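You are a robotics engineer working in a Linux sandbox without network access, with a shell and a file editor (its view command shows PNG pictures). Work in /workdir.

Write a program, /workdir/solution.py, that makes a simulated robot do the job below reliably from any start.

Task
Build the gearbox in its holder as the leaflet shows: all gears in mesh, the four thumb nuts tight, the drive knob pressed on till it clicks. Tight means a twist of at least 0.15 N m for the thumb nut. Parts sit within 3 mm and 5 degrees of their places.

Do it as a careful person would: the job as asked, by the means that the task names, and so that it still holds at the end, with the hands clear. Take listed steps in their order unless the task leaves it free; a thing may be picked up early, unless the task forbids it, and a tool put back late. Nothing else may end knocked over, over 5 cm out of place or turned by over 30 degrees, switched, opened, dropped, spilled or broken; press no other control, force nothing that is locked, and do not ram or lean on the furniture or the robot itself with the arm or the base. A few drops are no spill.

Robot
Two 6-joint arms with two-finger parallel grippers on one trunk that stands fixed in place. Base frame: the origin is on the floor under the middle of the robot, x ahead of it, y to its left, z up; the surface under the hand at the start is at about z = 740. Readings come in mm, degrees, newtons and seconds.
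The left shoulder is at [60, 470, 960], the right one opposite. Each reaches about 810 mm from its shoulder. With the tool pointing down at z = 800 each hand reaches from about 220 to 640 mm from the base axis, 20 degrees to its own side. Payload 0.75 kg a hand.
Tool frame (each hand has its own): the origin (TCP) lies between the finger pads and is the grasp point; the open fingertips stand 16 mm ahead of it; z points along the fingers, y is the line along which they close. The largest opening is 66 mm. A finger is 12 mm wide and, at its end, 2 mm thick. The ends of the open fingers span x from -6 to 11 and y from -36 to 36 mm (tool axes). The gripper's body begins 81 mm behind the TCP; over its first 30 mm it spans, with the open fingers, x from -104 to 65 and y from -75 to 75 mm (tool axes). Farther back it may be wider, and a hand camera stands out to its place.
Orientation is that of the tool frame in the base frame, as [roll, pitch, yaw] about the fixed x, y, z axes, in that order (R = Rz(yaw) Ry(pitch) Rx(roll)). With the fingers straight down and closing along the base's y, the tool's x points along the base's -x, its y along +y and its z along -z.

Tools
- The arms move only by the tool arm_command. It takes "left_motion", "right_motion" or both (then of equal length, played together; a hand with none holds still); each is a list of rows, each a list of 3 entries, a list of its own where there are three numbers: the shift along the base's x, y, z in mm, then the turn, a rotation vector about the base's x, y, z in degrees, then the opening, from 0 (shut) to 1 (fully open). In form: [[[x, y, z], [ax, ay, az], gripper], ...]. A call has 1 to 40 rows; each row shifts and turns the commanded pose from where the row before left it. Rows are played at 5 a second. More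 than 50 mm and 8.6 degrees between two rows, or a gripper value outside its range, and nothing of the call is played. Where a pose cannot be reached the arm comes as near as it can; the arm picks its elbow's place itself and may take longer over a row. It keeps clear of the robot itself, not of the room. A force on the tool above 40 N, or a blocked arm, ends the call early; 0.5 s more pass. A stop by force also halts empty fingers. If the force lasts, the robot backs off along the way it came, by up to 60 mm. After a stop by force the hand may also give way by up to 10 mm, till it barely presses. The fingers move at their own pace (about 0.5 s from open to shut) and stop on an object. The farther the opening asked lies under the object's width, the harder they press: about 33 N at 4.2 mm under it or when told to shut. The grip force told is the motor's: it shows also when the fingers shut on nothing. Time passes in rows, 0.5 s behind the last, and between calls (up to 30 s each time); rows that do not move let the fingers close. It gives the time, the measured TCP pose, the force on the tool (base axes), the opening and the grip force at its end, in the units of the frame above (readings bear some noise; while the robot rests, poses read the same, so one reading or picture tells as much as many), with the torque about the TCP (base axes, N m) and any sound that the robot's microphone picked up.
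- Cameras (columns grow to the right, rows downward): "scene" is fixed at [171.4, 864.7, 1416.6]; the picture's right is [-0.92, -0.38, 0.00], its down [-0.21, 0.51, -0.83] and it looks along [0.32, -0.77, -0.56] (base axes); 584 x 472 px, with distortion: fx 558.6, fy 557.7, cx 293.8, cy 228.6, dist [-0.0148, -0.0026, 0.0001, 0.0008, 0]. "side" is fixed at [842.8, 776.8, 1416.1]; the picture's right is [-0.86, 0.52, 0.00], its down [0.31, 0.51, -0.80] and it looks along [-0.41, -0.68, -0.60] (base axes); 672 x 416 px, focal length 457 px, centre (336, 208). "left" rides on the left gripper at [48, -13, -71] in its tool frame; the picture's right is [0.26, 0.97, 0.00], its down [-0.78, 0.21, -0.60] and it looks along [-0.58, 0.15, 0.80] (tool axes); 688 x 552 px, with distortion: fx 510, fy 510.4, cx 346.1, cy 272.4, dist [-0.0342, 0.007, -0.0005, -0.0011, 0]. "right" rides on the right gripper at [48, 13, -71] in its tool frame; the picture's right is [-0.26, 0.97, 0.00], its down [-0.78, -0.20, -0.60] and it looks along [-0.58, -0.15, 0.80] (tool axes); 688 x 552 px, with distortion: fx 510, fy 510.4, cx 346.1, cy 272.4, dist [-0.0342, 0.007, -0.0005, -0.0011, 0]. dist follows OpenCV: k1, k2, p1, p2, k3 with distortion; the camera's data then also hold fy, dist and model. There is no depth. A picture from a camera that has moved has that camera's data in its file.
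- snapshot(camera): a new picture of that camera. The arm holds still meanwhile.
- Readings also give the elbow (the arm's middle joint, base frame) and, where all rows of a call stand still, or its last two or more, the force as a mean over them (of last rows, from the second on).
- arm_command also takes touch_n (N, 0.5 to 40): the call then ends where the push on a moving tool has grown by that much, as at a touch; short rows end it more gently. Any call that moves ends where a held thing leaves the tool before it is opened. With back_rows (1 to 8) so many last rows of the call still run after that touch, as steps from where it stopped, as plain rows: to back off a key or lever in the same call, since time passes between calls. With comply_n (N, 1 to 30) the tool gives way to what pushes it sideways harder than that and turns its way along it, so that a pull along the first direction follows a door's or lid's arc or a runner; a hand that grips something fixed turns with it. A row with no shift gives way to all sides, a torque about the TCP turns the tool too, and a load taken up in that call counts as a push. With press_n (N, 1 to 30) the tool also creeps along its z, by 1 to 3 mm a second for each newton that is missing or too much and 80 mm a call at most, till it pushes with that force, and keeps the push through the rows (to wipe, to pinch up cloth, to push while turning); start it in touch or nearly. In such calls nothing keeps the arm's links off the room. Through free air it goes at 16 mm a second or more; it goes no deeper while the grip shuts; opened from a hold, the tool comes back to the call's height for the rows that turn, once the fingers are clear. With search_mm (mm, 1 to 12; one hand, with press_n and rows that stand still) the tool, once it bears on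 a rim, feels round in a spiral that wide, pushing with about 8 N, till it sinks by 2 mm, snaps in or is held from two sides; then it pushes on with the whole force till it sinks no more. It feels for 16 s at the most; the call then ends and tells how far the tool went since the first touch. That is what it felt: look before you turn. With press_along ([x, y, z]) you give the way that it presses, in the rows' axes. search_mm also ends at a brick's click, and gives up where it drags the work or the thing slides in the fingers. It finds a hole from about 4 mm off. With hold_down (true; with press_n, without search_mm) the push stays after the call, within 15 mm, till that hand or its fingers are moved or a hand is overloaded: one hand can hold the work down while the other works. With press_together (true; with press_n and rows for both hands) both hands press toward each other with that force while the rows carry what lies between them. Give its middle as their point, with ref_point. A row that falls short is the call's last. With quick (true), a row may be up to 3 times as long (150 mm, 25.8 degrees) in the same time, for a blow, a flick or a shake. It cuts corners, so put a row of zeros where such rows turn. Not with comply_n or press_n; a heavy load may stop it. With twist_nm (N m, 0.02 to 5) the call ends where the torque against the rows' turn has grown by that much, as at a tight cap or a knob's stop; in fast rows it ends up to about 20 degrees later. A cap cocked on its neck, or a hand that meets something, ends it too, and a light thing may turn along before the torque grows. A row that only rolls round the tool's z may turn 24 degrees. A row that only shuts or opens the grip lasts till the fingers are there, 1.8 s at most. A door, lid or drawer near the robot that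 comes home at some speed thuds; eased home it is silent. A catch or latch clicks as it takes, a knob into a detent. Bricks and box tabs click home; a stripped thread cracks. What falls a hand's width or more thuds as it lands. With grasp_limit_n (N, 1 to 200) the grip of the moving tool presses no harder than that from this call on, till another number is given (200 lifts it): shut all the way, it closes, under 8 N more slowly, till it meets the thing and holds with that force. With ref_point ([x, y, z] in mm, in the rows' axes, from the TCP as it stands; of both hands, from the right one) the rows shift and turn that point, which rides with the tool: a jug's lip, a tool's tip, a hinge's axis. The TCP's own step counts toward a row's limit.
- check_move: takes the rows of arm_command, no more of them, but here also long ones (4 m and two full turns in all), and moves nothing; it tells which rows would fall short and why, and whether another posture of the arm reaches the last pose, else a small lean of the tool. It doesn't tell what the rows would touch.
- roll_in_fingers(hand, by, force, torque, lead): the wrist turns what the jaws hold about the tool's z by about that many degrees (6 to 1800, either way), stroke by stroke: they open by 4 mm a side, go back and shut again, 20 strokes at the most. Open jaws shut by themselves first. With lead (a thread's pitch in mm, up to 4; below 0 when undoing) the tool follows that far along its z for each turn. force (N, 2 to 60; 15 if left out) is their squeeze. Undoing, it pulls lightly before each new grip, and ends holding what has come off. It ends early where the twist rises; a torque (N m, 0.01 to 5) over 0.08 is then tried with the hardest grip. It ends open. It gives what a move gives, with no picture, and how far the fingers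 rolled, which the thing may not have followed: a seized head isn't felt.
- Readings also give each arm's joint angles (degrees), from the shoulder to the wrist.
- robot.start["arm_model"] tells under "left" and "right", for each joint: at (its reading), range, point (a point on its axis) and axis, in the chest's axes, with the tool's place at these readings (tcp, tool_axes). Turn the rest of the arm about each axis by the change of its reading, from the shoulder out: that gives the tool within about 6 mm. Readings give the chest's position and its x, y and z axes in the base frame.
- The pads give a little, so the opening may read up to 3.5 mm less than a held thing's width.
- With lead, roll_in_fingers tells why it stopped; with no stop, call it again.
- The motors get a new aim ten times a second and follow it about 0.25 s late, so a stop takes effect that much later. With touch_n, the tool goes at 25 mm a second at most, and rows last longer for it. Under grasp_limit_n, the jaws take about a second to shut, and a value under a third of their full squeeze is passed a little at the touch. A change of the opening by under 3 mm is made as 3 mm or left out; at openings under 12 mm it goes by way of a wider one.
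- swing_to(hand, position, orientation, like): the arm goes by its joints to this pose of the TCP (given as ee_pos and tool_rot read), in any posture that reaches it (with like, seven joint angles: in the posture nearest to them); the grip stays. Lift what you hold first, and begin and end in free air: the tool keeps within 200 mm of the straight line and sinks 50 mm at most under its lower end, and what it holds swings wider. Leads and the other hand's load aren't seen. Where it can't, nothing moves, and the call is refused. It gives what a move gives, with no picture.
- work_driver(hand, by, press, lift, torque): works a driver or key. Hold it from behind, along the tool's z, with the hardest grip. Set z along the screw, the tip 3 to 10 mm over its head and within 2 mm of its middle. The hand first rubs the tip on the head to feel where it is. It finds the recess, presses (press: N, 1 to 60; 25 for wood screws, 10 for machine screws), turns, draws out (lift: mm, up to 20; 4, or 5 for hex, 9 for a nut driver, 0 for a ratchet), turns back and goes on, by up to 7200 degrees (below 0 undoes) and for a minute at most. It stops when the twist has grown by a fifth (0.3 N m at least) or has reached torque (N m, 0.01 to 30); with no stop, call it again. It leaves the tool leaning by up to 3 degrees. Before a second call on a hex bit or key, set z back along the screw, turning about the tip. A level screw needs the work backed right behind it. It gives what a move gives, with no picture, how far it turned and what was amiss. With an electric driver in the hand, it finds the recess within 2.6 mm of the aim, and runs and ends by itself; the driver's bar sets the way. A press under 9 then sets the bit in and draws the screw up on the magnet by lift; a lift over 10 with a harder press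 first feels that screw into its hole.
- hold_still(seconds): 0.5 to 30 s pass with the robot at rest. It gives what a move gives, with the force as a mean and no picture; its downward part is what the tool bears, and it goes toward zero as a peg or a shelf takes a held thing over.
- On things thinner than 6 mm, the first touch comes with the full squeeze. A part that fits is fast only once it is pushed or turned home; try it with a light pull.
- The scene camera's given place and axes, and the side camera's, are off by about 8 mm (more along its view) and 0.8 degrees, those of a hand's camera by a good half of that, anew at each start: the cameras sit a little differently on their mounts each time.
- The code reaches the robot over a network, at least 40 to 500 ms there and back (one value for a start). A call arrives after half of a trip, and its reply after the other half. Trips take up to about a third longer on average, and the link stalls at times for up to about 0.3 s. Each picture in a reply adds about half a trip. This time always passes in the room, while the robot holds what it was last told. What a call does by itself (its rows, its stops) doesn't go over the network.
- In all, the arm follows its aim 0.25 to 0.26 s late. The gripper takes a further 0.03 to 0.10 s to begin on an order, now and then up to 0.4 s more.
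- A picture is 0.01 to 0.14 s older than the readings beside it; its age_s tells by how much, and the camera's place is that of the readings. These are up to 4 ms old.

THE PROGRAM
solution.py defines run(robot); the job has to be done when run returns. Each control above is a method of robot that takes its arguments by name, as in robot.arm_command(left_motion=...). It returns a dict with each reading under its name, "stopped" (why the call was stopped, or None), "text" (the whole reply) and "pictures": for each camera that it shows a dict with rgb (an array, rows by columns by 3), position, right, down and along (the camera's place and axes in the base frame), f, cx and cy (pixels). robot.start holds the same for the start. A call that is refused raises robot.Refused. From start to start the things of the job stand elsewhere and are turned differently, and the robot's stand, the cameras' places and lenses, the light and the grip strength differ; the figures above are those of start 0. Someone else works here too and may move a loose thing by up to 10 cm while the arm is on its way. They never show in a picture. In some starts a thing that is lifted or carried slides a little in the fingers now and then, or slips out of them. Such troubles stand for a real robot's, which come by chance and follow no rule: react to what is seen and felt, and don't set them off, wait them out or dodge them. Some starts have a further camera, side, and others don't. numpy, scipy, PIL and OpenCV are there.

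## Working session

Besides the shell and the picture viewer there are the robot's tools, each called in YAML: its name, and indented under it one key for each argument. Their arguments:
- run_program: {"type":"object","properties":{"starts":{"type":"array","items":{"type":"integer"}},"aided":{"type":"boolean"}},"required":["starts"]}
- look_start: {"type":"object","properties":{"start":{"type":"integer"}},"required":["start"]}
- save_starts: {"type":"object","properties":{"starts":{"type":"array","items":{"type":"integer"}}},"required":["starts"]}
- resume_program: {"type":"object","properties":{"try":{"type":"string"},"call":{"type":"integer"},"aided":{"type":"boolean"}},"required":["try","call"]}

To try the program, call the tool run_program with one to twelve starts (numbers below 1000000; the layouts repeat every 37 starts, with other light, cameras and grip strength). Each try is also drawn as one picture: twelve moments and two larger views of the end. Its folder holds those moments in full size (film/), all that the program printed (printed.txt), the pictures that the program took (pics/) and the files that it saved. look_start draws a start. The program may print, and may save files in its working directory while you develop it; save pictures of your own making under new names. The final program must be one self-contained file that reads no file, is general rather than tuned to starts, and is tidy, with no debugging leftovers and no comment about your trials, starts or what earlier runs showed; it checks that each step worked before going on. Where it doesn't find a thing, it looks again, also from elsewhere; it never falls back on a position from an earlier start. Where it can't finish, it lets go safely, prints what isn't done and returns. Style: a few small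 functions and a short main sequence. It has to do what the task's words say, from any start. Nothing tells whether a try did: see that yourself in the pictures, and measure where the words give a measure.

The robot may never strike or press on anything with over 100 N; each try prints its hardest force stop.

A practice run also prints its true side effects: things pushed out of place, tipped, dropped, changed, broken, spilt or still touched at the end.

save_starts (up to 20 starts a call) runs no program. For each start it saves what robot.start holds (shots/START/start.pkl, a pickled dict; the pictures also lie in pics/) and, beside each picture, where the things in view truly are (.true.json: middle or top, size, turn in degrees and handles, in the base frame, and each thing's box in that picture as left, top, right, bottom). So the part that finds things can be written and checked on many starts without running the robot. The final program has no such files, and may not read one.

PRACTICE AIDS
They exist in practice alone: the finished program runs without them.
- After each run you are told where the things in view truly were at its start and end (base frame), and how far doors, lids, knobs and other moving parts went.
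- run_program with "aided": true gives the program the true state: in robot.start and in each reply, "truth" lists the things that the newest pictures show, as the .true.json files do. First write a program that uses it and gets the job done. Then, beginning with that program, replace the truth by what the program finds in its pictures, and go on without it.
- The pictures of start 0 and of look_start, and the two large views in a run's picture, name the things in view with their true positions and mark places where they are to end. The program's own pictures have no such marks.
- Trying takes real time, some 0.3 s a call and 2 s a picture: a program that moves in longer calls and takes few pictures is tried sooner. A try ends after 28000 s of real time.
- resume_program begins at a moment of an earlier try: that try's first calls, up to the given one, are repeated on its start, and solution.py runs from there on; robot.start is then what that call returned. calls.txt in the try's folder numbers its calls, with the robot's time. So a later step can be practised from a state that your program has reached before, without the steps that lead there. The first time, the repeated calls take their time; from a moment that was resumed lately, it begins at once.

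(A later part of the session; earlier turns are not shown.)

```bash
cd /workdir/dev && cat cell.py
```

```text
from arm import *
from parts import *

ERROR_SPREAD = np.array([1.5, 1, 1, 4, 3, 3, 4, 4, 4, 0.3, 0.3, 0.3, 8, 5, 3, 0.35, 0.35])
STANDING, CASING = (10, 10, 1.0, 0.2, 0.2, 10), (1, 1, 0.5, 0.1, 0.1, 0.4)
CORE_IN_VIEW, CORE_UNDER_LOAD = (1.5, 1.5, 0.1, 0.1, 0.1, 5), (0.4, 0.4, 0.4, 0.1, 0.1, 1.5)
WOOD = (24, 42, 0.35, 0.75, 0.3, 9)
SWEEP = ((15, 260, -30), (12, 440, -10), (-8, 440, -10), (-15, 260, -30), (-28, 440, -10),
         (-42, 270, -30), (-48, 440, -12), (-66, 400, -22), (-68, 270, -30))
HOLDER_VIEWS = ((0, 0, 0, 280), (-15, 0, 0, 260), (0, -30, 0, 240), (15, 0, -30, 220), (30, -30, 0, 230),
                (32, 0, 0, 200), (30, 30, 0, 230), (15, 0, 30, 220), (0, 30, 0, 240), (0, 0, 60, 320), (0, 0, -60, 320))
PLATFORM = (185 - 1e5, 0, 1e5, 833)


class Unfinished(Exception):
    pass


class View(Picture):
    """A hand camera's picture, with the posture in which it was taken."""

    def __init__(self, arm):
        super().__init__(arm.look())
        self.arm, self.q = arm, arm.q
        self.fingers, self.hsv = (fingers_shape(arm.width), inv(arm.mount)), None
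        hidden = np.zeros(self.rgb.shape[:2], np.uint8)
        for side in (-1, 1):
            corners = finger_corners(arm.width, side)
            corners[12:] = (corners[8:12] + corners[12:]) / 2
            cv2.fillConvexPoly(hidden, cv2.convexHull(self.project(apply(inv(arm.mount), corners)).astype(np.int32)), 1)
        self.clear = cv2.dilate(hidden, np.ones((9, 9))) == 0

    @property
    def camera(self):
        return self.arm.pose_at(self.q) @ self.arm.mount

    def on_level(self, uv, z):
        """Where the rays through these pixels meet the level z."""
        C = self.camera
        rays = self.rays(uv) @ C[:3, :3].T
        return C[:3, 3] + rays * (z - C[2, 3]) / np.minimum(rays[:, 2:], -0.05)

    def mask(self, colour):
        """The pixels of this colour, leaving out the hand's own fingers."""
        if self.hsv is None:
            self.hsv = cv2.cvtColor(self.smooth / 255, cv2.COLOR_RGB2HSV)
            self.hsv[..., 0] = (self.hsv[..., 0] + 30) % 360 - 30
            wood = cv2.inRange(self.hsv, (24, 0.35, 0.15), (42, 0.68, 1)) > 0
            self.hsv[..., 2] /= np.percentile(self.hsv[wood, 2], 60) if wood.any() else 0.6
        return (cv2.inRange(self.hsv, colour[0::2], colour[1::2]) > 0) & self.clear

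    def match(self, shape, guesses, reach, spread, others=()):
        """Best fit near these poses (base frame): the pose, the share of edge matched, and the share in view."""
        C = inv(self.camera)
        others = [self.fingers] + [(other, C @ T) for other, T in others]
        starts = self.search(shape, [C @ T for T in guesses], reach, others)[:3]
        fits = [self.fit(shape, T, spread, others, (5, 3, 2, 2), prior=C @ self.settle(inv(C) @ T, guesses[0])) for _, T in starts]
        if not fits:
            return guesses[0], 0.0, 0.0
        T, share, _ = max(fits, key=lambda fit: fit[1])
        eye = inv(T)[:3, 3]
        return inv(C) @ T, share, len(self.outline(shape, T, others)[0]) / (~shape.hides(shape.samples(eye)[0], eye)).sum()

    def settle(self, T, like):
        """T moved along its line of sight to the height of the other pose, and tilted as that is."""
        eye = self.camera[:3, 3]
        place = eye + (T[:3, 3] - eye) * (like[2, 3] - eye[2]) / (T[2, 3] - eye[2])
        return frame(place, (like @ turn(z=yaw_of(inv(like) @ T)))[:3, :3])

    def onto_axis(self, T, seat):
        """T moved along its line of sight to where that passes the upright through the seat."""
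        sight = self.camera[:3, 3] - T[:3, 3]
        return shift(*sight * ((seat - T)[:2, 3] @ sight[:2]) / (sight[:2] @ sight[:2])) @ T

    def spot(self, part, foot, holder, known):
        """Share of matched edge and pose of each such part that stands at this level, away from the known places."""
        found, wood = [], self.mask(WOOD)
        mask = cv2.morphologyEx(self.mask(part.colour).astype(np.uint8), cv2.MORPH_CLOSE, np.ones((3, 3)))
        if part is NUT:  # as dark as the holder's base
            base = apply(inv(self.camera) @ holder, loft((-15, -67, 67, -77, 77), (-10, -67, 67, -77, 77)))
            cv2.fillConvexPoly(mask, cv2.convexHull(self.project(base).astype(np.int32)), 0)
        for pixels in blobs(cv2.morphologyEx(mask, cv2.MORPH_OPEN, np.ones((2, 2)))):
            points = self.on_level(pixels, foot + 0.7 * part.posts[0, 3] * (part is not SUN) + 10 * (part is SUN))
            (x, y), radius = cv2.minEnclosingCircle(points[:, :2].astype(np.float32))
            if not 0.6 * part.radius < radius < 1.25 * part.radius + 12 or not within_reach(x, y) or \
                    any(np.hypot(x - T[0, 3], y - T[1, 3]) < part.radius for T in known):
                continue
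            around = Shape()
            around.circle(part.radius + (10 if foot == TABLE else 33), TABLE, x, y)
            uv = self.project(apply(inv(self.camera), around.points)).astype(int).clip(0, self.size - 1)
            if wood[uv[:, 1], uv[:, 0]].mean() < 0.3:
                continue
            guesses = [shift(x, y, foot) @ turn(z=a) for a in part.yaws(max(part.period / 18, 5))]
            T, share, seen = self.match(part.shape, guesses, 8 + part.radius / 3, STANDING)
            if share > 0.5 and seen > 0.7 and abs(T[2, 3] - foot) < 5:
                found.append((share * seen, upright(T)))
        return found


def within_reach(x, y):
    return x > 150 and np.hypot(x - 60, abs(y) - 470) < 800


def blobs(mask, least=30):
    count, labels, stats, _ = cv2.connectedComponentsWithStats(mask.astype(np.uint8))
    return [np.argwhere(labels == k)[:, ::-1] for k in range(1, count) if stats[k, cv2.CC_STAT_AREA] >= least]


class Thing:
    """A part as last seen: on the table, or built in."""

    def __init__(self, part, pose):
        self.part, self.shape, self.pose, self.built = part, part.shape, pose, False


class Cell:
    """The two arms and what is known of the table."""

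    def __init__(self, robot):
        self.arms = [Arm(robot, 'left'), Arm(robot, 'right')]
        self.holder, self.sightings, self.things, self.stand, self.busy = None, [], [], None, None
        self.casing, self.core, self.load, self.unseen = plate_shape(), None, None, 0

    def park(self, arm):
        arm.move(shift(z=max(0, 960 - arm.pose[2, 3])) @ arm.pose, shift(*arm.shoulder[:2], 1010) @ shift(270) @ leaning(0, 0))
        arm.anchored = False

    def use(self, arm):
        """Get the other arm out of this one's way."""
        for other in self.arms:
            if other is not arm and other.name == self.busy:
                self.park(other)
        self.busy = arm.name

    def sweep(self, arm, swing=0):
        """Pictures of this arm's half of the table."""
        views = []
        self.use(arm)
        arm.move(shift(z=max(0, 960 - arm.pose[2, 3])) @ arm.pose, settle=False)
        for bearing, reach, lean in SWEEP:
            arm.move(shift(*arm.shoulder[:2], 1010) @ turn(z=arm.side * bearing + swing) @ shift(reach) @ leaning(0, lean), opening=66)
            views.append(View(arm))
        return views

    def spot_holder(self, views):
        """The holder's pose as the best of these pictures shows it, or None."""
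        best, pose = 170, None
        for view in views:
            red, blue = view.smooth[..., 0], view.smooth[..., 2]
            white = ((blue > 0.7 * red) & (blue > 1.6 * np.median(blue))).astype(np.uint8)
            for pixels in blobs(cv2.morphologyEx(white, cv2.MORPH_OPEN, np.ones((13, 13))), 2000):
                (x, y), size, yaw = cv2.minAreaRect(view.on_level(pixels[::7], PLATE)[:, :2].astype(np.float32))
                if 75 < min(size) and max(size) < 135:
                    guesses = [inv(view.camera) @ shift(x, y, PLATE + z) @ turn(z=yaw + a + b)
                               for z in (-20, 0, 20) for a in (0, 90) for b in (-5, 0, 5)]
                    T, share = self.fit_holder(view, guesses, 30)[:2]
                    merit = share ** 2 * len(view.outline(HOLDER, T, [view.fingers])[0])
                    if merit > best:
                        best, pose = merit, upright(view.camera @ T)
        return pose

    def fit_holder(self, view, guesses, reach):
        fits = [view.fit(HOLDER, T, (20, 20, 20, 5, 5, 5), [view.fingers], (10, 8, 6, 4, 3, 2, 2))
                for _, T in view.search(HOLDER, guesses, reach, [view.fingers])[:3]]
        return max(fits, key=lambda fit: fit[1], default=(np.eye(4), 0.0, None))

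    def view_pose(self, arm, point, lean, swing, roll, distance, floor):
        """Tool pose from which the camera looks at the point, as near as the arm gets."""
        R = leaning(arm.bearing(point) + swing, lean) @ turn(z=roll)
        T = shift(*(point - apply(R @ arm.mount, (0, 0, distance)))) @ R
        T[2, 3] = max(T[2, 3], floor)
        for _ in range(60):
            if solve_joints(inv(arm.foot) @ T)[1] > 585:
                T[:2, 3] -= 0.01 * (T[:2, 3] - arm.shoulder[:2])
        return T

    def calibrate(self, arm):
        """Look at the holder from many sides, and learn the arm's errors from what is seen."""
        seen = 0
        self.use(arm)
        for lean, swing, roll, distance in HOLDER_VIEWS:
            arm.move(self.view_pose(arm, apply(self.holder, (0, 0, 35)), lean, swing, roll, distance, PLATE + 145))
            view = View(arm)
            guesses = [inv(view.camera) @ self.holder @ shift(z=z) @ turn(z=a)
                       for z in ((-20, -10, 0, 10, 20) if seen < 4 else (0,)) for a in ((-6, -3, 0, 3, 6) if seen < 4 else (0,))]
            T, share, info = self.fit_holder(view, guesses, 110 if seen < 4 else 30)
            if share > 0.62:
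                seen += 1
                self.add_sighting(view, T, info)
                self.adjust()
        return seen >= 7

    def add_sighting(self, view, T, info):
        spread = np.linalg.inv(info) + np.diag(np.square([0.15, 0.15, 0.15, 0.04, 0.04, 0.04]))
        self.sightings.append((view.arm, view.q, T, np.linalg.cholesky(np.linalg.inv(spread)).T))

    def adjust(self):
        """The arms' errors and the holder's place that agree best with all sightings."""
        def misses(x):
            self.holder = shift(x[0], x[1], PLATE) @ turn(z=x[2])
            for arm, errors in zip(self.arms, x[3:].reshape(2, -1)):
                arm.set_errors(errors)
            return np.array([W @ twist(inv(arm.pose_at(q) @ arm.mount @ T) @ self.holder) for arm, q, T, W in self.sightings])

        x = np.concatenate([self.holder[:2, 3], [yaw_of(self.holder)]] + [arm.errors for arm in self.arms])
        hold = np.diag(np.r_[0, 0, 0, np.tile(1 / ERROR_SPREAD ** 2, 2)])
        for _ in range(2):
            miss = misses(x)
            J = np.stack([(misses(x + 1e-3 * e) - miss) / 1e-3 for e in np.eye(len(x))], 2)
            weight = np.ones(len(miss))
            for _ in range(8):
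                step = -np.linalg.solve(np.einsum('n,nij,nik->jk', weight, J, J) + hold,
                                        np.einsum('n,nij,ni->j', weight, J, miss) + hold @ x)
                weight = 1 / (1 + ((miss + J @ step) ** 2).sum(1) / 25)
            x = x + step
        return misses(x)

    def missing(self, part):
        return part.count - sum(thing.part is part for thing in self.things)

    def note(self, views, least=0.7):
        """Add the parts that these pictures show well and that are not known yet; gives the doubtful finds."""
        doubtful = []
        for part in filter(self.missing, PARTS):
            known = [thing.pose for thing in self.things]
            found = [find for view in views for foot in part.feet for find in view.spot(part, foot, self.holder, known)]
            for merit, T in sorted(found, key=lambda find: -find[0]):
                if merit < least:
                    doubtful.append((part, T))
                elif self.missing(part) and self.is_free(T[:2, 3], part.radius / 2):
                    self.things.append(Thing(part, T))
                    if part is BEARING and T[2, 3] > TABLE + 8:
                        self.stand = T[:2, 3]
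        return doubtful

    def find(self, views):
        """Note what these pictures show, with a closer look at doubtful finds; gives whether all parts are known."""
        for part, T in self.note(views):
            if self.missing(part) and self.is_free(T[:2, 3], part.radius / 2):
                say('  closer', part.name, T[:3, 3])  # dev
                self.note([self.watch(self.arm_near(T), T[:3, 3], 220)], 0.66)
        return not any(map(self.missing, PARTS))

    def arm_near(self, T):
        return min(self.arms, key=lambda arm: np.linalg.norm(arm.shoulder - T[:3, 3]))

    def is_free(self, place, radius):
        return np.abs(apply(inv(self.holder), (*place, PLATE))[:2]).max() > 50 + radius and \
            all(np.linalg.norm(place - thing.pose[:2, 3]) > radius + 0.8 * thing.part.radius for thing in self.things)

    def is_over_gearbox(self, T):
        return np.abs((inv(self.holder) @ T)[:2, 3]).max() < 60

    def posts(self, but=None, at=None):
        """All that stands up from the table, as upright cylinders; for work at the gearbox, not its wide bodies."""
        posts = [(*apply(self.holder, (x, y, 0))[:2], 3, PLATE + STUD_TOP) for x, y in STUDS]
        posts += [(*apply(self.holder, (x, y, 0))[:2], 29, PLATE) for x in (-30, 30) for y in (-30, 30)] + [PLATFORM]
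        bearing, inside = but is not None and but.part is BEARING, at is not None and self.is_over_gearbox(at)
        if self.stand is not None and not bearing:
            posts += [(*self.stand, 35, TABLE + 6), (*self.stand, 7, TABLE + 23)]
        for thing in self.things:
            if thing is not but:
                posts += [post for post in thing.part.posts_at(thing.pose)
                          if not (thing.built and inside) or post[2] < 12 or post[3] > PLATE + 80 and not bearing]
        return np.array(posts)

    def posts_to_come(self):
        """The finished gearbox, as upright cylinders."""
        posts = [(0, 0, 44, 76), (0, 0, 16, 86), (0, 0, 4, SHAFT_TOP)] + [(x, y, 11, 92) for x, y in STUDS]
        return np.array([(*apply(self.holder, (x, y, 0))[:2], radius, PLATE + top) for x, y, radius, top in posts])

    def on_core(self, T):
        """This pose, shifted to the axis or the pin of the loose core that is nearest."""
        places = apply(self.core.pose, [(x, y, 0) for x, y in ((0, 0), *PINS)])[:, :2]
        return frame((*places[np.linalg.norm(places - T[:2, 3], axis=1).argmin()], T[2, 3]), T[:3, :3])

    def around(self, thing, T):
        """Shapes and poses of what may hide part of a thing at this pose."""
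        near = [(other.part.shape, other.pose) for other in self.things
                if other is not thing and np.linalg.norm(other.pose[:2, 3] - T[:2, 3]) < 100]
        return near + [(HOLDER, self.holder)]

    def register(self, view):
        """The small shift at which this picture shows the gearbox; the pose of its loose core is brought up to date."""
        C = inv(view.camera)
        others = [view.fingers] + ([(self.load.part.shape, C @ self.load.pose)] if self.load else [])
        T, share, _ = view.fit(self.casing, C @ self.holder, CASING, others, (8, 6, 4, 3, 2, 2), about=shift(z=50))
        error = inv(C) @ T @ inv(self.holder) if share > 0.58 else np.eye(4)
        self.unseen = self.unseen + 1 if share < 0.35 else 0
        if self.unseen > 3:
            raise Unfinished('the gearbox no longer sits in its holder')
        say('  casing', twist(shift(z=-50) @ inv(self.holder) @ inv(C) @ T @ shift(z=50)), 'share %.2f' % share, len(view.outline(self.casing, T, others)[0]))  # dev
        LOG[-1].setdefault('fits', []).append((self.casing, T))  # dev
        if self.core:
            C = C @ error
            others += [(self.casing, C @ self.holder)] + [(t.shape, C @ t.pose) for t in self.things if t.built and t.part is BEARING]
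            T, share, _ = view.fit(self.core.shape, C @ self.core.pose, CORE_UNDER_LOAD if self.load else CORE_IN_VIEW, others,
                                   (10, 8, 6, 4, 3, 2, 2))
            say('  core', twist(inv(self.core.pose) @ inv(C) @ T), twist(inv(self.holder) @ inv(C) @ T), 'share %.2f' % share, len(view.outline(self.core.shape, T, others)[0]))  # dev
            LOG[-1]['fits'].append((self.core.shape, T))  # dev
            if share > 0.55 and np.hypot(*(inv(C) @ T - self.holder)[:2, 3]) < 2.5:
                self.core.pose = shift(*(inv(C) @ T)[:2, 3], self.core.pose[2, 3]) @ turn(z=yaw_of(inv(C) @ T))
        return error

    def watch(self, arm, point, distance=190, swing=0):
        """A picture of the point from above, with the hand clear of everything."""
        self.use(arm)
        lean = np.clip((np.linalg.norm(point[:2] - arm.shoulder[:2]) - 640) / 4, 0, 25) - np.clip((330 - point[0]) / 3, 0, 30)
        T, posts = self.view_pose(arm, point, lean, swing, 0, distance, TABLE + 70), self.posts()
        while room_for(arm, T, hand_skin(66), posts) < 18:
            T = self.view_pose(arm, point, lean, swing, 0, distance, T[2, 3] + 10)
        self.travel(arm, T, opening=66)
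        return View(arm)

    def travel(self, arm, T, hang=20, **options):
        """Go straight to the pose if the way is clear, else up, over and down; hang is how far the load reaches down."""
        high = PLATE + 112 + hang
        A = arm.pose
        hand, posts = hand_skin(arm.opening, options.get('opening', arm.opening)), self.posts()
        if self.load is None and all(room_for(arm, U, hand, posts) > 10 for U in arm.path(A, T, 12)):
            return arm.move(T, speed=25, **options)
        if A[2, 3] < high - 3:
            arm.move(shift(z=high - A[2, 3]) @ A, speed=25, settle=False)
        return arm.move(*[shift(z=high - T[2, 3]) @ T][:int(T[2, 3] < high - 3)], T, **options)
```

```bash
cd /workdir/dev && cat plan.py last.py devlog.py exp19.py
```

```text
from cell import *

LEANS = (0, 8, 15, 20, 25, 30, 35, 40, 45, 50, 55)


def rate(arm, T, hand, posts):
    """Merit of a tool pose: clear of the posts, well within reach, and with the wrist little twisted."""
    swing = abs(arm.swing(T))
    strain = np.inf if swing > 145 else arm.strain(T)
    if strain < np.inf:
        strain = max(strain, arm.strain(shift(z=max(0, PLATE + 135 - T[2, 3])) @ T))
    if strain == np.inf or apply(T, BODY_SKIN)[:, 2].min() < TABLE + 6:
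        return -np.inf
    room = room_for(arm, T, hand, posts)
    return -np.inf if room < 1 else -24 / min(room, 14) - strain - (swing / 60) ** 2


def best_pose(arm, poses, hand, posts):
    return max(((rate(arm, T, hand, posts), T) for T in poses), key=lambda pair: pair[0])


def best_stroke(arm, poses, hand, posts):
    """Merit and poses of the best clockwise stroke, given tool poses 10 degrees apart all round a nut."""
    merits = np.array([rate(arm, T, hand, posts) for T in poses])
    strokes = [np.arange(k, k - n, -1) for k in range(len(poses)) for n in range(7, 24, 2)]
    merit, stroke = max(((merits[stroke].min() + len(stroke) / 3 - 4.5, stroke) for stroke in strokes), key=lambda pair: pair[0])
    return min(merit, -1.7), [poses[k] for k in stroke]


def choose_grip(cell, arm, thing, goals):
    """Merit, tool pose for taking the thing, and the pose in which the thing is then set down."""
    part, here, there = thing.part, cell.posts(thing, thing.pose), cell.posts(thing, goals[0])
    wide, narrow = (hand_skin(part.width, min(part.width + more, 66)) for more in (14, 7))
    inside = cell.is_over_gearbox(goals[0])
    ways = [(lean, 0, part.firm_grips if part is MIDDLE and inside else part.grips, wide) for lean in LEANS]
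    if part in SMALL and not inside:
        ways += [(lean, 8, part.corner_grips, hand_skin(part.width, 40, 66)) for lean in np.arange(22.5, 58, 2.5)]
    own = part.posts[1:] if part is RING else part.posts[2:]
    best = (-np.inf, None, None)
    for lean, cost, grips, hand in ways:
        cost += lean / 12 + max(lean - 35, 0) / 3
        for grip in grips(lean):
            if -3.4 - cost < best[0] or part in (RING, OUTPUT, MIDDLE) and clearance(apply(grip, wide), own) < 3:
                continue
            take, pick = best_pose(arm, [thing.pose @ copy @ grip for copy in part.copies()], hand, here)
            if take - 1.7 - cost > best[0]:
                places = [goal @ copy @ grip for goal in goals for copy in part.copies()]
                if part is NUT and inside:
                    put, (place, *_) = best_stroke(arm, places, narrow, there)
                else:
                    put, place = best_pose(arm, places, narrow, there)
                if take + put - cost > best[0]:
                    best = (take + put - cost, pick, place @ inv(pick) @ thing.pose)
    return best


def free_places(cell, thing):
    """Places on the table with room round them, those first that both arms reach best."""
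    others = np.array([(*other.pose[:2, 3], other.part.radius) for other in cell.things if other is not thing] +
                      [(*cell.stand, 35)] * (cell.stand is not None))
    places = []
    for x in range(310 + int(thing.part.radius), 620, 15):
        for y in range(-360, 361, 15):
            beside = np.maximum(np.abs(apply(inv(cell.holder), (x, y, PLATE))[:2]) - (65, 75), 0)
            room = min(np.linalg.norm(beside), (np.hypot(others[:, 0] - x, others[:, 1] - y) - others[:, 2]).min()) - thing.part.radius
            if room > 12:
                places.append((np.hypot(x - 60, abs(y) + 470) - 3 * min(room, 40), x, y))
    return [shift(x, y, TABLE) for _, x, y in sorted(places)]


def will_be_hemmed_in(cell, thing):
    """Whether the finished gearbox would leave no good grip on a loose thing."""
    part = thing.part
    hand, posts = hand_skin(part.width, min(part.width + 14, 66)), np.r_[cell.posts(thing), cell.posts_to_come()]
    poses = (thing.pose @ copy @ grip for lean in LEANS[:-2] for grip in part.grips(lean) for copy in part.copies())
    return 0 < thing.pose[0, 3] - cell.holder[0, 3] < 200 and not any(rate(arm, T, hand, posts) > -7 for T in poses for arm in cell.arms)


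def choose_clearing(cell):
    """Arm, thing and goals for moving a thing aside that will be hemmed in and can be taken now; else None."""
    best = (-np.inf, None)
    for thing in cell.things:
        if not thing.built and not cell.is_over_gearbox(thing.pose) and will_be_hemmed_in(cell, thing):
            stops = [place @ turn(z=a) for place in free_places(cell, thing)[:150:6] for a in thing.part.yaws(30)]
            for arm in cell.arms:
                merit, _, stop = choose_grip(cell, arm, thing, stops)
                if merit > best[0]:
                    best = (merit, (arm, thing, [shift(*stop[:3, 3]) @ turn(z=a) for a in thing.part.yaws(15)]))
    return best[1]


def choose_way(cell, things, goals):
    """Arm, thing and goals for the next pick: these goals if they can be reached well, else a place on the way."""
    merit, arm, thing = max(((choose_grip(cell, arm, thing, goals)[0], arm, thing) for thing in things for arm in cell.arms),
                            key=lambda way: way[0])
    best = (merit, arm, thing, goals)
    if merit > -13:
        return best[1:]
    places = free_places(cell, things[0])[:60:6]
    tries = [(thing, place) for place in places for thing in things]
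    for count, (thing, place) in enumerate(tries):
        stops = [place @ turn(z=a) for a in thing.part.yaws(15)]
        (first, _, stop), arm = max(((choose_grip(cell, arm, thing, stops), arm) for arm in cell.arms), key=lambda way: way[0][0])
        if first > -np.inf:
            now, thing.pose = thing.pose, stop
            second = max(choose_grip(cell, arm, thing, goals)[0] for arm in cell.arms)
            thing.pose = now
            if min(first, second) - 3 > best[0]:
                best = (min(first, second) - 3, arm, thing, [stop])
        if best[0] > -14 - count / 2:
            break
    if best[0] == -np.inf:
        raise Unfinished(f'no way was found to take the {things[0].part.name} to its place')
    return best[1:]
from job import *

NUT_FREE, NUT_NEARLY_HOME, KNOB_HOME, PITCH = 82.2, 77.3, 91, 1.0
TIGHT = np.array([0.14, 0.2, 0.3])
CROSSWISE = STUDS[[0, 2, 1, 3]]


def row_angle(T):
    """How far a row may turn the hand round an upright axis: the more it leans, the less."""
    return min(20, 5 / max(np.hypot(*T[:2, 2]), 0.01))


def about(axis, angle):
    return shift(*axis) @ turn(z=angle) @ shift(*-axis)


def turn_nut(arm, axis, by, **options):
    """Turn what the hand holds clockwise round the upright through axis, bearing down a little; gives whether it got there."""
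    start, n = arm.pose, int(by / row_angle(arm.pose)) + 1
    poses = [about(axis, -a) @ shift(z=-PITCH * a / 360) @ start for a in by * np.arange(1, n + 1) / n]
    with suppress(Setback):
        arm.play(arm.aims_along(poses, push=3)[0], quick=True, **options)
    say('  turned %d' % by, twist(inv(poses[-1]) @ arm.pose), 'z %.1f' % (apply(arm.pose, PAD)[2] - PLATE), 'w', arm.width, arm.reply[arm.name + '_grip_force'], arm.reply[arm.name + '_contact_force'], arm.moment, 'felt %.2f' % twist_felt(arm), 't', arm.reply['time'])  # dev
    return not arm.reply['stopped'] and np.linalg.norm(apply(arm.pose, PAD) - apply(poses[-1], PAD)) < 4


def twist_felt(arm):
    """The twist (N m) against a clockwise turn, less what the wrist's own friction adds at this lean."""
    return arm.moment[2] - 0.03 - 0.15 * (1 - arm.pose[2, 2] ** 2)


def start_thread(load):
    """Give a nut that sits on the tip of its stud a first turn, and let go."""
    arm, axis = load.arm, load.pose[:3, 3]
    hand, posts = hand_skin(NUT.width, NUT.width + 7), load.cell.posts(load.thing, load.pose)
    room = next((a for a in range(10, 240, 10) if rate(arm, about(axis, -a) @ arm.pose, hand, posts) < -20), 240)
    turn_nut(arm, axis, max(room - 10, 20))
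    load.let_go()


class Stroke:
    """The poses in which one arm turns a nut, from the first grip to the last."""

    def __init__(self, cell, nut, stud):
        self.cell, self.nut, self.axis = cell, nut, apply(cell.holder, (*stud, 0))
        hand, posts = hand_skin(NUT.width, NUT.width + 14), cell.posts(nut, nut.pose)
        ways = [(*best_stroke(arm, [shift(*self.axis + (0, 0, NUT_NEARLY_HOME)) @ copy @ NUT.grips(lean)[0] for copy in NUT.copies()],
                              hand, posts), lean, arm) for arm in cell.arms for lean in LEANS]
        merit, self.poses, lean, self.arm = max(ways, key=lambda way: way[0] + len(way[1]) / 3 - way[2] / 12)
        if merit == -np.inf:
            raise Unfinished('no hand can turn a thumb nut')
        self.angle = 10 * len(self.poses) - 10
        say('  strokes', self.arm.name, 'merit %.1f' % merit, lean, self.angle)  # dev

    @property
    def level(self):
        return self.nut.pose[2, 3] - PLATE

    @property
    def first(self):
        return shift(z=self.level - NUT_NEARLY_HOME) @ self.poses[0]

    def do(self, work):
        """Come to the nut, work on it, and leave it with open fingers."""
        self.cell.use(self.arm)
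        self.cell.travel(self.arm, shift(z=24) @ self.first, opening=NUT.width + 14)
        try:
            self.come()
            self.look()
            work(self)
        finally:
            self.arm.grip(NUT.width + 14)
            self.arm.move(shift(z=30) @ self.arm.pose, speed=10, settle=False)

    def look(self):
        """See how far down the nut is."""
        guesses = [shift(*self.axis[:2], self.nut.pose[2, 3] + z) for z in (0, 3, -3)]
        T = see(self.cell, View(self.arm), self.nut, guesses, 12, SEATED)
        if T is None:
            raise Setback('it is not on its stud')
        self.nut.pose = shift(*self.axis[:2], T[2, 3])
        say('  nut at %.2f' % self.level, twist(inv(self.first) @ self.arm.pose))  # dev

    def grip(self, force):
        self.arm.grip(0, grasp_limit_n=force)
        if not 0.8 * NUT.width < self.arm.width < 1.2 * NUT.width:
            raise Setback('the fingers do not close on it')

    def go_back(self):
        """Open the fingers and take them back to the first grip."""
        arm = self.arm
        arm.grip(NUT.width + 14)
        arm.anchor()
        back = wrap(heading_of(self.first) - heading_of(arm.pose) - 150) + 150
        angles = np.linspace(-back, 0, int(abs(back) / (1.2 * row_angle(arm.pose))) + 2)[1:]
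        aims = arm.aims_along([about(self.axis, a) @ self.first for a in angles])[0]
        arm.play(aims + aims[-1:], quick=True)
        self.come()

    def come(self):
        for _ in range(3):
            if np.linalg.norm(apply(self.arm.pose, PAD) - apply(self.first, PAD)) > 3.5:
                self.arm.move(self.first, speed=6)


def run_down(stroke):
    """Spin a nut down till it is just short of the cover."""
    idle = 0
    while stroke.level > NUT_NEARLY_HOME + 0.15:
        before, turned, smooth = stroke.level, 0, True
        while smooth and turned < 500 and stroke.level > NUT_NEARLY_HOME + 0.1:
            by = min(stroke.angle, 360 * (stroke.level - NUT_NEARLY_HOME) / PITCH)
            stroke.grip(15)
            smooth, turned = turn_nut(stroke.arm, stroke.axis, by, twist_nm=0.2), turned + by
            stroke.nut.pose[2, 3] -= PITCH * by / 360 * smooth
            stroke.go_back()
        stroke.look()
        idle = idle + 1 if before - stroke.level < 0.3 else 0
        if idle and stroke.level < NUT_NEARLY_HOME + 1:
            return
        if idle > 2:
            raise Setback('it does not run down its thread')


def tighten(stroke):
    """Turn a nut on in short steps till the wrist has felt again and again that it is tight."""
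    tight, turned = 0, 0
    while turned < 1200:
        stroke.grip(200)
        for _ in range(stroke.angle // 20):
            smooth, turned = turn_nut(stroke.arm, stroke.axis, 20), turned + 20
            tight += np.sum(twist_felt(stroke.arm) > TIGHT)
            if tight >= 5 or not smooth:
                break
        stroke.go_back()
        if tight >= 5:
            stroke.look()
            if stroke.level < NUT_NEARLY_HOME + 0.3:
                return
            tight = 0
    raise Unfinished('a thumb nut does not get tight')


def has_clicked(arm):
    return any('snap' in sound or 'click' in sound for sound in arm.heard)


def press_home(load):
    """Push the knob down its shaft, harder and harder, till it clicks; then let go."""
    arm = load.arm
    for push in 3 * (10, 16, 21, 25, 29, 33, 0):
        if has_clicked(arm):
            return load.let_go()
        with suppress(Setback):
            if push:
                arm.sink(1.5, push=push)
            else:
                arm.grip(KNOB.width + 7)
                arm.move(load.tool_for(shift(*load.cell.core.pose[:2, 3], PLATE + KNOB_HOME + 1) @ turn(z=yaw_of(load.pose))), speed=5)
                arm.grip(0)
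        say('  press', push, twist(inv(load.cell.holder) @ load.pose), arm.reply[arm.name + '_contact_force'], arm.width)  # dev
    load.let_go()
    raise Unfinished('the drive knob does not click home')


def at(cell, z, place=(0, 0)):
    """The seat at this height over the base plate."""
    return lambda: [cell.holder @ shift(*place, z)]


def handy(seats):
    """Those seats of a carrier in which no pin stands on the far side, where a hand could hardly reach it."""
    return [seat for seat in seats if abs(wrap(yaw_of(seat) - 60, 120)) < 22]


def stack(cell):
    """The leaflet's steps up to the nuts, in their order."""
    outputs = handy(cell.holder @ shift(z=-8.6) @ turn(z=a) for a in range(0, 120, 15))
    planets = [Step(PLANET, lambda k=k: [planet_seat(cell, k)], core=[19.5], firm=14.5) for k in range(3)]
    return [Step(OUTPUT, lambda: outputs, casing=[8.6], firm=3.5, floor=1),
            Step(RING, at(cell, 0), casing=[STUD_TOP], firm=STUD_TOP - 6), *planets,
            Step(MIDDLE, lambda: handy(sun_seats(cell, 1)), core=[20.1, 11.1], firm=7),
            Step(RING, at(cell, 30), casing=[STUD_TOP - 30], firm=STUD_TOP - 36), *planets,
            Step(SUN, lambda: sun_seats(cell, 0), core=[21.1, 12.1], firm=8),
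            Step(COVER, at(cell, 60), core=[SHAFT_TOP - 60], casing=[STUD_TOP - 60], firm=18),
            Step(BEARING, at(cell, 79), core=[SHAFT_TOP - 79], firm=12, floor=5)]


def screw_on(cell, stud):
    """Put a nut on a stud and spin it down; where it drops off again, begin anew."""
    step = Step(NUT, at(cell, NUT_FREE, stud), casing=[STUD_TOP - NUT_FREE], firm=1.3, floor=-0.8, finish=start_thread)
    nut = install(cell, step)
    for _ in range(4):
        stroke = Stroke(cell, nut, stud)
        try:
            stroke.do(run_down)
            return stroke
        except Setback as trouble:
            print(f'{NUT.name}: {trouble}')
            if not persist(is_seated, cell, stroke.arm, nut, step):
                nut = install(cell, step)
    raise Unfinished('a thumb nut does not run down its thread')


def fasten(cell):
    """Spin all four nuts down, tighten them crosswise, and go over them once more."""
    nuts = [screw_on(cell, stud).nut for stud in CROSSWISE]
    mark(cell, 'down')  # dev
    for nut, stud in 2 * list(zip(nuts, CROSSWISE))[::-1]:
        persist(Stroke(cell, nut, stud).do, tighten)
        mark(cell, 'tight %d %d' % tuple(np.sign(stud)))  # dev


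def withdraw(cell):
    """Set down what is held, let go, and take both hands clear."""
    with suppress(Setback):
        persist(put_away, cell)
    for arm in cell.arms:
        with suppress(Setback):
            if arm.name == cell.busy:
                arm.grip(min(arm.width + 7, 66))
                persist(cell.park, arm)


def run(robot):
    robot = Counted(robot)  # dev
    cell = Cell(robot)
    try:
        persist(survey, cell)
        for step in stack(cell):
            install(cell, step)
        fasten(cell)
        install(cell, Step(KNOB, at(cell, KNOB_HOME), core=[SHAFT_TOP - KNOB_HOME], firm=4.5, floor=0.5, finish=press_home))
        print('The gearbox is built.')
    except (Unfinished, Setback) as trouble:
        print(f'Not done: {trouble}.')
    finally:  # dev
        dump(cell)  # dev
    withdraw(cell)
    print('== end', SETBACKS[0], 'setbacks;', [k for k in MARKS if 'setb' not in k][-1])  # dev
import pickle, time, os
LOG, TAG, CALLS, TRACE, SETBACKS = [], [''], [0], [], [0, 6]
_look = Arm.look
def _logged(self):
    d = _look(self)
    LOG.append(dict(tag=TAG[0], cam=self.name, pic={**d, 'rgb': cv2.imencode('.jpg', np.ascontiguousarray(d['rgb']), [1, 97, cv2.IMWRITE_JPEG_SAMPLING_FACTOR, cv2.IMWRITE_JPEG_SAMPLING_FACTOR_444])[1]}, q=self.q.copy(), width=self.width, time=self.reply.get('time'), call=CALLS[0]))
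    say(f'  [pic {len(LOG) - 1} call {CALLS[0]} t {self.reply["time"]:.0f}]')
    return d
Arm.look = _logged
import builtins
_OUT = []
def say(*a):
    if not _OUT: _OUT.append(open('log.txt', 'w'))
    builtins.print(*a, file=_OUT[0], flush=True)
def print(*a, **k):
    say(*a); builtins.print(*a, **k)
np.set_printoptions(suppress=True, precision=2, linewidth=170)
class Counted:
    def __init__(self, robot): self._r = robot
    def __getattr__(self, k):
        v = getattr(self._r, k)
        if k in ('start', 'Refused'): return v
        def call(*a, **kw):
            CALLS[0] += 1
            r = v(*a, **kw)
            if k != 'snapshot':
                TRACE.append((CALLS[0], k, kw, {a: b for a, b in r.items() if a not in ('pictures', 'truth', 'text')}))
                odd = [l for l in r['text'].split('\n') if not l.startswith(('time', 'left', 'right', 'chest', 'stops so far'))]
                if odd: say('  !!', CALLS[0], odd, [a for a in r if not a.startswith(('time', 'left', 'right', 'chest', 'text', 'stopped'))])
            return r
        return call
def budget(c):
    SETBACKS[0] += 1; mark(c, 'setback %d' % SETBACKS[0])
    if SETBACKS[0] > SETBACKS[1]: raise Unfinished('dev budget')
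def state(c):
    return pickle.dumps(dict(holder=c.holder, stand=c.stand, busy=c.busy, things=[(t.part.name, t.pose, t.built) for t in c.things], calls=CALLS[0],
        arms=[{k: v for k, v in a.__dict__.items() if k != 'robot'} for a in c.arms], load=c.load and (c.load.arm.name, c.things.index(c.load.thing), c.load.held)))
MARKS = {}
def mark(c, name):
    MARKS[name] = state(c); say(f'== {name}: call {CALLS[0]} t {max(a.reply["time"] for a in c.arms):.0f} cpu {time.process_time():.0f} real {time.time() - T0:.0f}')
    pickle.dump(MARKS, open('marks.pkl', 'wb'))
T0 = time.time()
def restore(robot, run, name):
    s = pickle.loads(pickle.load(open(f'/workdir/runs/{run}/marks.pkl', 'rb'))[name])
    c = Cell.__new__(Cell); c.holder, c.stand, c.sightings, c.things, c.arms = s['holder'], s['stand'], [], [], []
    c.busy, c.casing, c.core, c.load, c.unseen = s.get('busy'), plate_shape(), None, None, 0
    for n, T, b in s['things']: c.things.append(Thing(next(p for p in PARTS if p.name == n), T))
    for t, (n, T, b) in sorted(zip(c.things, s['things']), key=lambda p: p[0].pose[2, 3] + 3 * (p[0].part in (SUN, MIDDLE))):
        if b:
            t.built = True
            take_in(c, t, c.holder @ shift(z=30 * round((T[2, 3] - PLATE) / 30)) if t.part in (RING, COVER) else T)
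    for d in s['arms']:
        a = Arm.__new__(Arm); a.__dict__.update(d); a.robot = robot; c.arms.append(a)
        a.heard = []
        if 'leads' not in d:
            a.leads, a.doubts = LEADS.copy(), np.array([np.diag(spread ** 2) for spread in LEAD_SPREAD])
            a.read(robot.start if robot and a.name + '_ee_pos' in robot.start else a.reply); a.anchored = False
    for a in c.arms:
        if not hasattr(a, 'command'): a.command, a.anchored = a.motor_pose(a.at_ease()), False
    if s.get('load'): c.load = Load(c, c.arms[s['load'][0] == 'right'], c.things[s['load'][1]], s['load'][2])
    CALLS[0] = s['calls']
    return c
def dump(c, **more):
    log = [{**l, 'fits': [(sh.__dict__, T) for sh, T in l.get('fits', [])]} for l in LOG]
    pickle.dump(dict(log=log, trace=TRACE, holder=c.holder, cal={a.name: a.errors for a in c.arms}, leads={a.name: a.leads for a in c.arms}, **more), open('log.pkl', 'wb'))


def run(robot):
    """let parts fall from a lift and look at how they lie"""
    robot = Counted(robot); cell = Cell(robot); rng = np.random.default_rng(int(abs(robot.start['left_ee_pos'][1] * 10))); notes = []
    try:
        persist(survey, cell)
        for part in (OUTPUT, MIDDLE, SUN, NUT, PLANET, KNOB, BEARING, NUT, PLANET, COVER, RING, PLANET):
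            try:
                things = [t for t in cell.things if t.part is part and not hasattr(t, 'dropped')]
                if not things: continue
                thing = things[rng.integers(len(things))]; thing.dropped = True
                goals = [shift(*thing.pose[:2, 3], TABLE) @ turn(z=yaw_of(thing.pose))]
                merit, arm = max(((choose_grip(cell, arm, thing, goals)[0], arm) for arm in cell.arms), key=lambda p: p[0])
                if merit < -25: continue
                load, goal = take(cell, arm, thing, goals)
                h = rng.choice([45, 100, 100]); lean = rng.uniform(0, 15)
                arm.move(shift(z=h - 30) @ arm.pose @ turn(y=lean), speed=25); cell.load = None
                point = np.r_[load.pose[:2, 3], TABLE + 10]
                with suppress(Setback): arm.grip(part.width + 3)
                thing.pose = goal; first = len(LOG)
                for distance, swing in ((330, 0), (240, -35), (240, 35)):
                    cell.watch(arm, point, distance, swing); LOG[-1]['tag'] = 'drop ' + part.name
                notes.append((part.name, first, point, h, lean))
                say('== drop', part.name, first, point, h, lean)
            except Setback as e:
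                say('skipped', e)
                with suppress(Setback): persist(put_away, cell)
        for arm in cell.arms:
            n = len(LOG); cell.sweep(arm)
            for l in LOG[n:]: l['tag'] = 'sweep'
    except (Unfinished, Setback) as trouble:
        print(f'Not done: {trouble}.')
    finally:
        dump(cell, notes=notes)
    withdraw(cell)
```

```bash
cd /workdir/dev && cat tools.py | head -90; cat v8.py; ls ../runs | tail -30; cat ed.py
```

```text
from vis import *
import pickle
from scipy.optimize import least_squares
def campose(p):
    R=np.array([p['right'],p['down'],p['along']]).T
    U,_,V=np.linalg.svd(R); return frame(p['position'],U@V)
def toolpose(rd,h): return frame(rd[h+'_ee_pos'],Rotation.from_euler('xyz',rd[h+'_tool_rot'],degrees=True).as_matrix())
def draw(pic,items,scale=2,crop=True,pad=25,others=(),flip=True,gain=1.3):
    im=cv2.resize(np.clip(pic.rgb*float(gain),0,255).astype(np.uint8),None,fx=scale,fy=scale,interpolation=cv2.INTER_CUBIC); A=[]
    for k,(sh,T) in enumerate(items):
        _,P,uv,n=pic.outline(sh,T,[it for j,it in enumerate(items) if j!=k]+list(others))
        if not len(uv): continue
        off,st=pic.find_edges(uv,n,2); A.append(uv)
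        for (u,v),o,s in zip(uv,off,st):
            cv2.circle(im,(int(((u+.5)*scale-.5)*16),int(((v+.5)*scale-.5)*16)),14,(0,255,0) if abs(o)<1 and s>2.5 else (255,0,255),-1,cv2.LINE_AA,4)
    if crop and A:
        A=np.vstack(A); a=np.maximum(A.min(0)-pad,0)*scale; b=(A.max(0)+pad)*scale
        im=im[int(a[1]):int(b[1]),int(a[0]):int(b[0])]
    return np.ascontiguousarray(im[::-1,::-1] if flip else im)
def montage(ims,name,cols=3,cell=(520,420),labels=None):
    rows=(len(ims)+cols-1)//cols; W=np.zeros((rows*cell[1],cols*cell[0],3),np.uint8)
    for i,im in enumerate(ims):
        s=min(cell[0]/im.shape[1],cell[1]/im.shape[0]); im=cv2.resize(im,None,fx=s,fy=s,interpolation=cv2.INTER_AREA if s<1 else cv2.INTER_CUBIC)[:cell[1],:cell[0]].copy()
        if labels: cv2.putText(im,str(labels[i]),(3,16),0,.5,(255,255,255),1,cv2.LINE_AA)
        W[(i//cols)*cell[1]:(i//cols)*cell[1]+im.shape[0],(i%cols)*cell[0]:(i%cols)*cell[0]+im.shape[1]]=im
    cv2.imwrite('/workdir/pics/'+name+'.png',W[...,::-1])
def fitshape(make,par,free,views,reaches=(4,3,2,2),spread=(20,20,20,5,5,5),verbose=True):
    """views: list of [pic,T,others]; Gauss-Newton over shape parameters and poses"""
    par=dict(par)
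    for reach in reaches:
        sh=make(**par); S=[make(**{**par,k:par[k]+.01}) for k in free]; n=len(free)
        H=np.eye(n)/4.; b=np.zeros(n); keep=[]
        for v in views:
            pic,T,oth=v
            T,share,_=pic.fit(sh,T,spread,oth,(reach,)); v[1]=T
            idx,P,uv,nr=pic.outline(sh,T,oth)
            if len(idx)<12: continue
            off,st=pic.find_edges(uv,nr,reach); w=np.clip((st-1.5)/5,0,1)/(1+(off/(.25*reach+.1))**2)
            eye=inv(T)[:3,3]
            Js=np.array([((pic.project(apply(T,s.samples(eye)[0][idx]))-uv)*nr).sum(1)/.01 for s in S]).T
            Jp=np.array([((pic.project(apply(T@untwist(e*.01),P))-uv)*nr).sum(1)/.01 for e in np.eye(6)]).T
            A=Jp.T@(Jp*w[:,None])+np.diag(1/np.square(spread)); B=Jp.T@(Js*w[:,None]); r=Jp.T@(w*off)
            H+=Js.T@(Js*w[:,None])-B.T@np.linalg.solve(A,B); b+=Js.T@(w*off)-B.T@np.linalg.solve(A,r); keep.append((v,A,B,r,share))
        d=np.linalg.solve(H,b)
        for k,x in zip(free,d): par[k]+=x
        for v,A,B,r,_ in keep: v[1]=v[1]@untwist(np.linalg.solve(A,r-B@d))
    if verbose: print({k:f'{par[k]:.2f}±{s:.2f}' for k,s in zip(free,np.sqrt(np.diag(np.linalg.inv(H))))},'share',np.round([k[4] for k in keep],2) if len(keep)<16 else np.round(np.percentile([k[4] for k in keep],[0,25,50,100]),2))
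    return par

def load(run,sel=None):
    """cell with the run's calibration and a View for each logged picture"""
    import cell as C
    D=pickle.load(open(f'/workdir/runs/{run}/log.pkl','rb'))
    class Rb: start=pickle.load(open('/workdir/shots/0/start.pkl','rb'))
    c=C.Cell(Rb); c.holder=D['holder']; A={a.name:a for a in c.arms}
    for h,e in D['cal'].items(): A[h].set_errors(np.r_[e[0],e[1],np.zeros(5)] if len(e)==2 else e)
    if run in('011_start0','011_start21'):
        x=pickle.load(open('k5.pkl','rb'))[run[-1]=='1']; A['left'].set_errors(x[4:21]); A['right'].set_errors(x[22:39]); c.holder=shift(*x[:3])@turn(z=x[3])
    V=[]
    for i,l in enumerate(D['log']):
        if sel is not None and i not in sel: V.append(None); continue
        if l['pic']['rgb'].ndim<3: l['pic']['rgb']=cv2.imdecode(l['pic']['rgb'],1)
        a=A[l['cam']]; a.q=l['q']; a.width=l['width']; a.look=lambda l=l:l['pic']
        v=C.View(a); v.tag=l['tag']; v.log=l; V.append(v)
    return c,V,D
np.set_printoptions(suppress=True,precision=2,linewidth=170)
def show(v,gain=1.3): return np.clip(v.rgb[::-1,::-1]*gain,0,255).astype(np.uint8)

def shape_of(d):
    s=Shape(); s.__dict__.update(d); return s
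def calls(run):
    """per call: hand, aims (true command, joints) of its rows, q before, q after, reply, options"""
    import cell as C
    c,_,D=load(run,[]); A={a.name:a for a in c.arms}; cmd={}; out=[]; last={}
    for n,k,kw,r in D['trace']:
        if k=='swing_to':
            h=kw['hand']; cmd[h]=frame(kw['position'],Rotation.from_euler('xyz',kw['orientation'],degrees=True).as_matrix()); rows=[[[0,0,0],[0,0,0],0]]
        elif k=='arm_command': h='left' if 'left_motion' in kw else 'right'; rows=kw[h+'_motion']
        else: continue
        a=A[h]; aims=[]
        if h in cmd:
            for p,w,g in rows:
                cmd[h]=frame(cmd[h][:3,3]+np.round(p,1),(turn(*np.round(w,2))@cmd[h])[:3,:3]); aims.append(C.solve_joints(inv(shift(*a.shoulder))@cmd[h])[0])
        a.read(r)
        if aims: out.append(dict(n=n,hand=h,kind=k,aims=np.array(aims),q0=last.get(h,a.q),q=a.q,r=r,kw=kw,arm=a))
        last[h]=a.q
        if r['stopped']: cmd.pop(h,None)
    return out
from tools import *
from cell import *
import sys
sel=list(eval(sys.argv[2])); c,V,D=load(sys.argv[1],sel)
ims=[];lab=[]; pad=int(sys.argv[3]) if len(sys.argv)>3 else 70
for i in sel:
    v=V[i]; F=[(shape_of(s),T) for s,T in v.log.get('fits',[])]
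    if len(sys.argv)>4: F=F[:int(sys.argv[4])]
    ims.append(draw(v,F,3,pad=pad,others=[v.fingers]) if F else show(v)); lab.append(f"{i} {v.tag} c{v.log['call']}")
n=len(ims); cols=1 if n==1 else 2 if n<=4 else 3 if n<=9 else 4
montage(ims,'a',cols,(1400//cols,1120//cols) if n>1 else (900,720),lab)
024_start13
024_start15
024_start16
024_start17
024_start3
024_start31
024_start8
024_start9
025_start19
025_start20
025_start22
025_start23
025_start24
025_start25
025_start26
025_start29
025_start30
025_start32
025_start33
025_start34
026_start0
026_start1
026_start20
026_start22
026_start25
026_start29
026_start30
026_start32
026_start8
026_start9
def sub(f,a,b,n=1):
    s=open(f).read(); assert s.count(a)==n,(f,a,s.count(a)); open(f,'w').write(s.replace(a,b))
```

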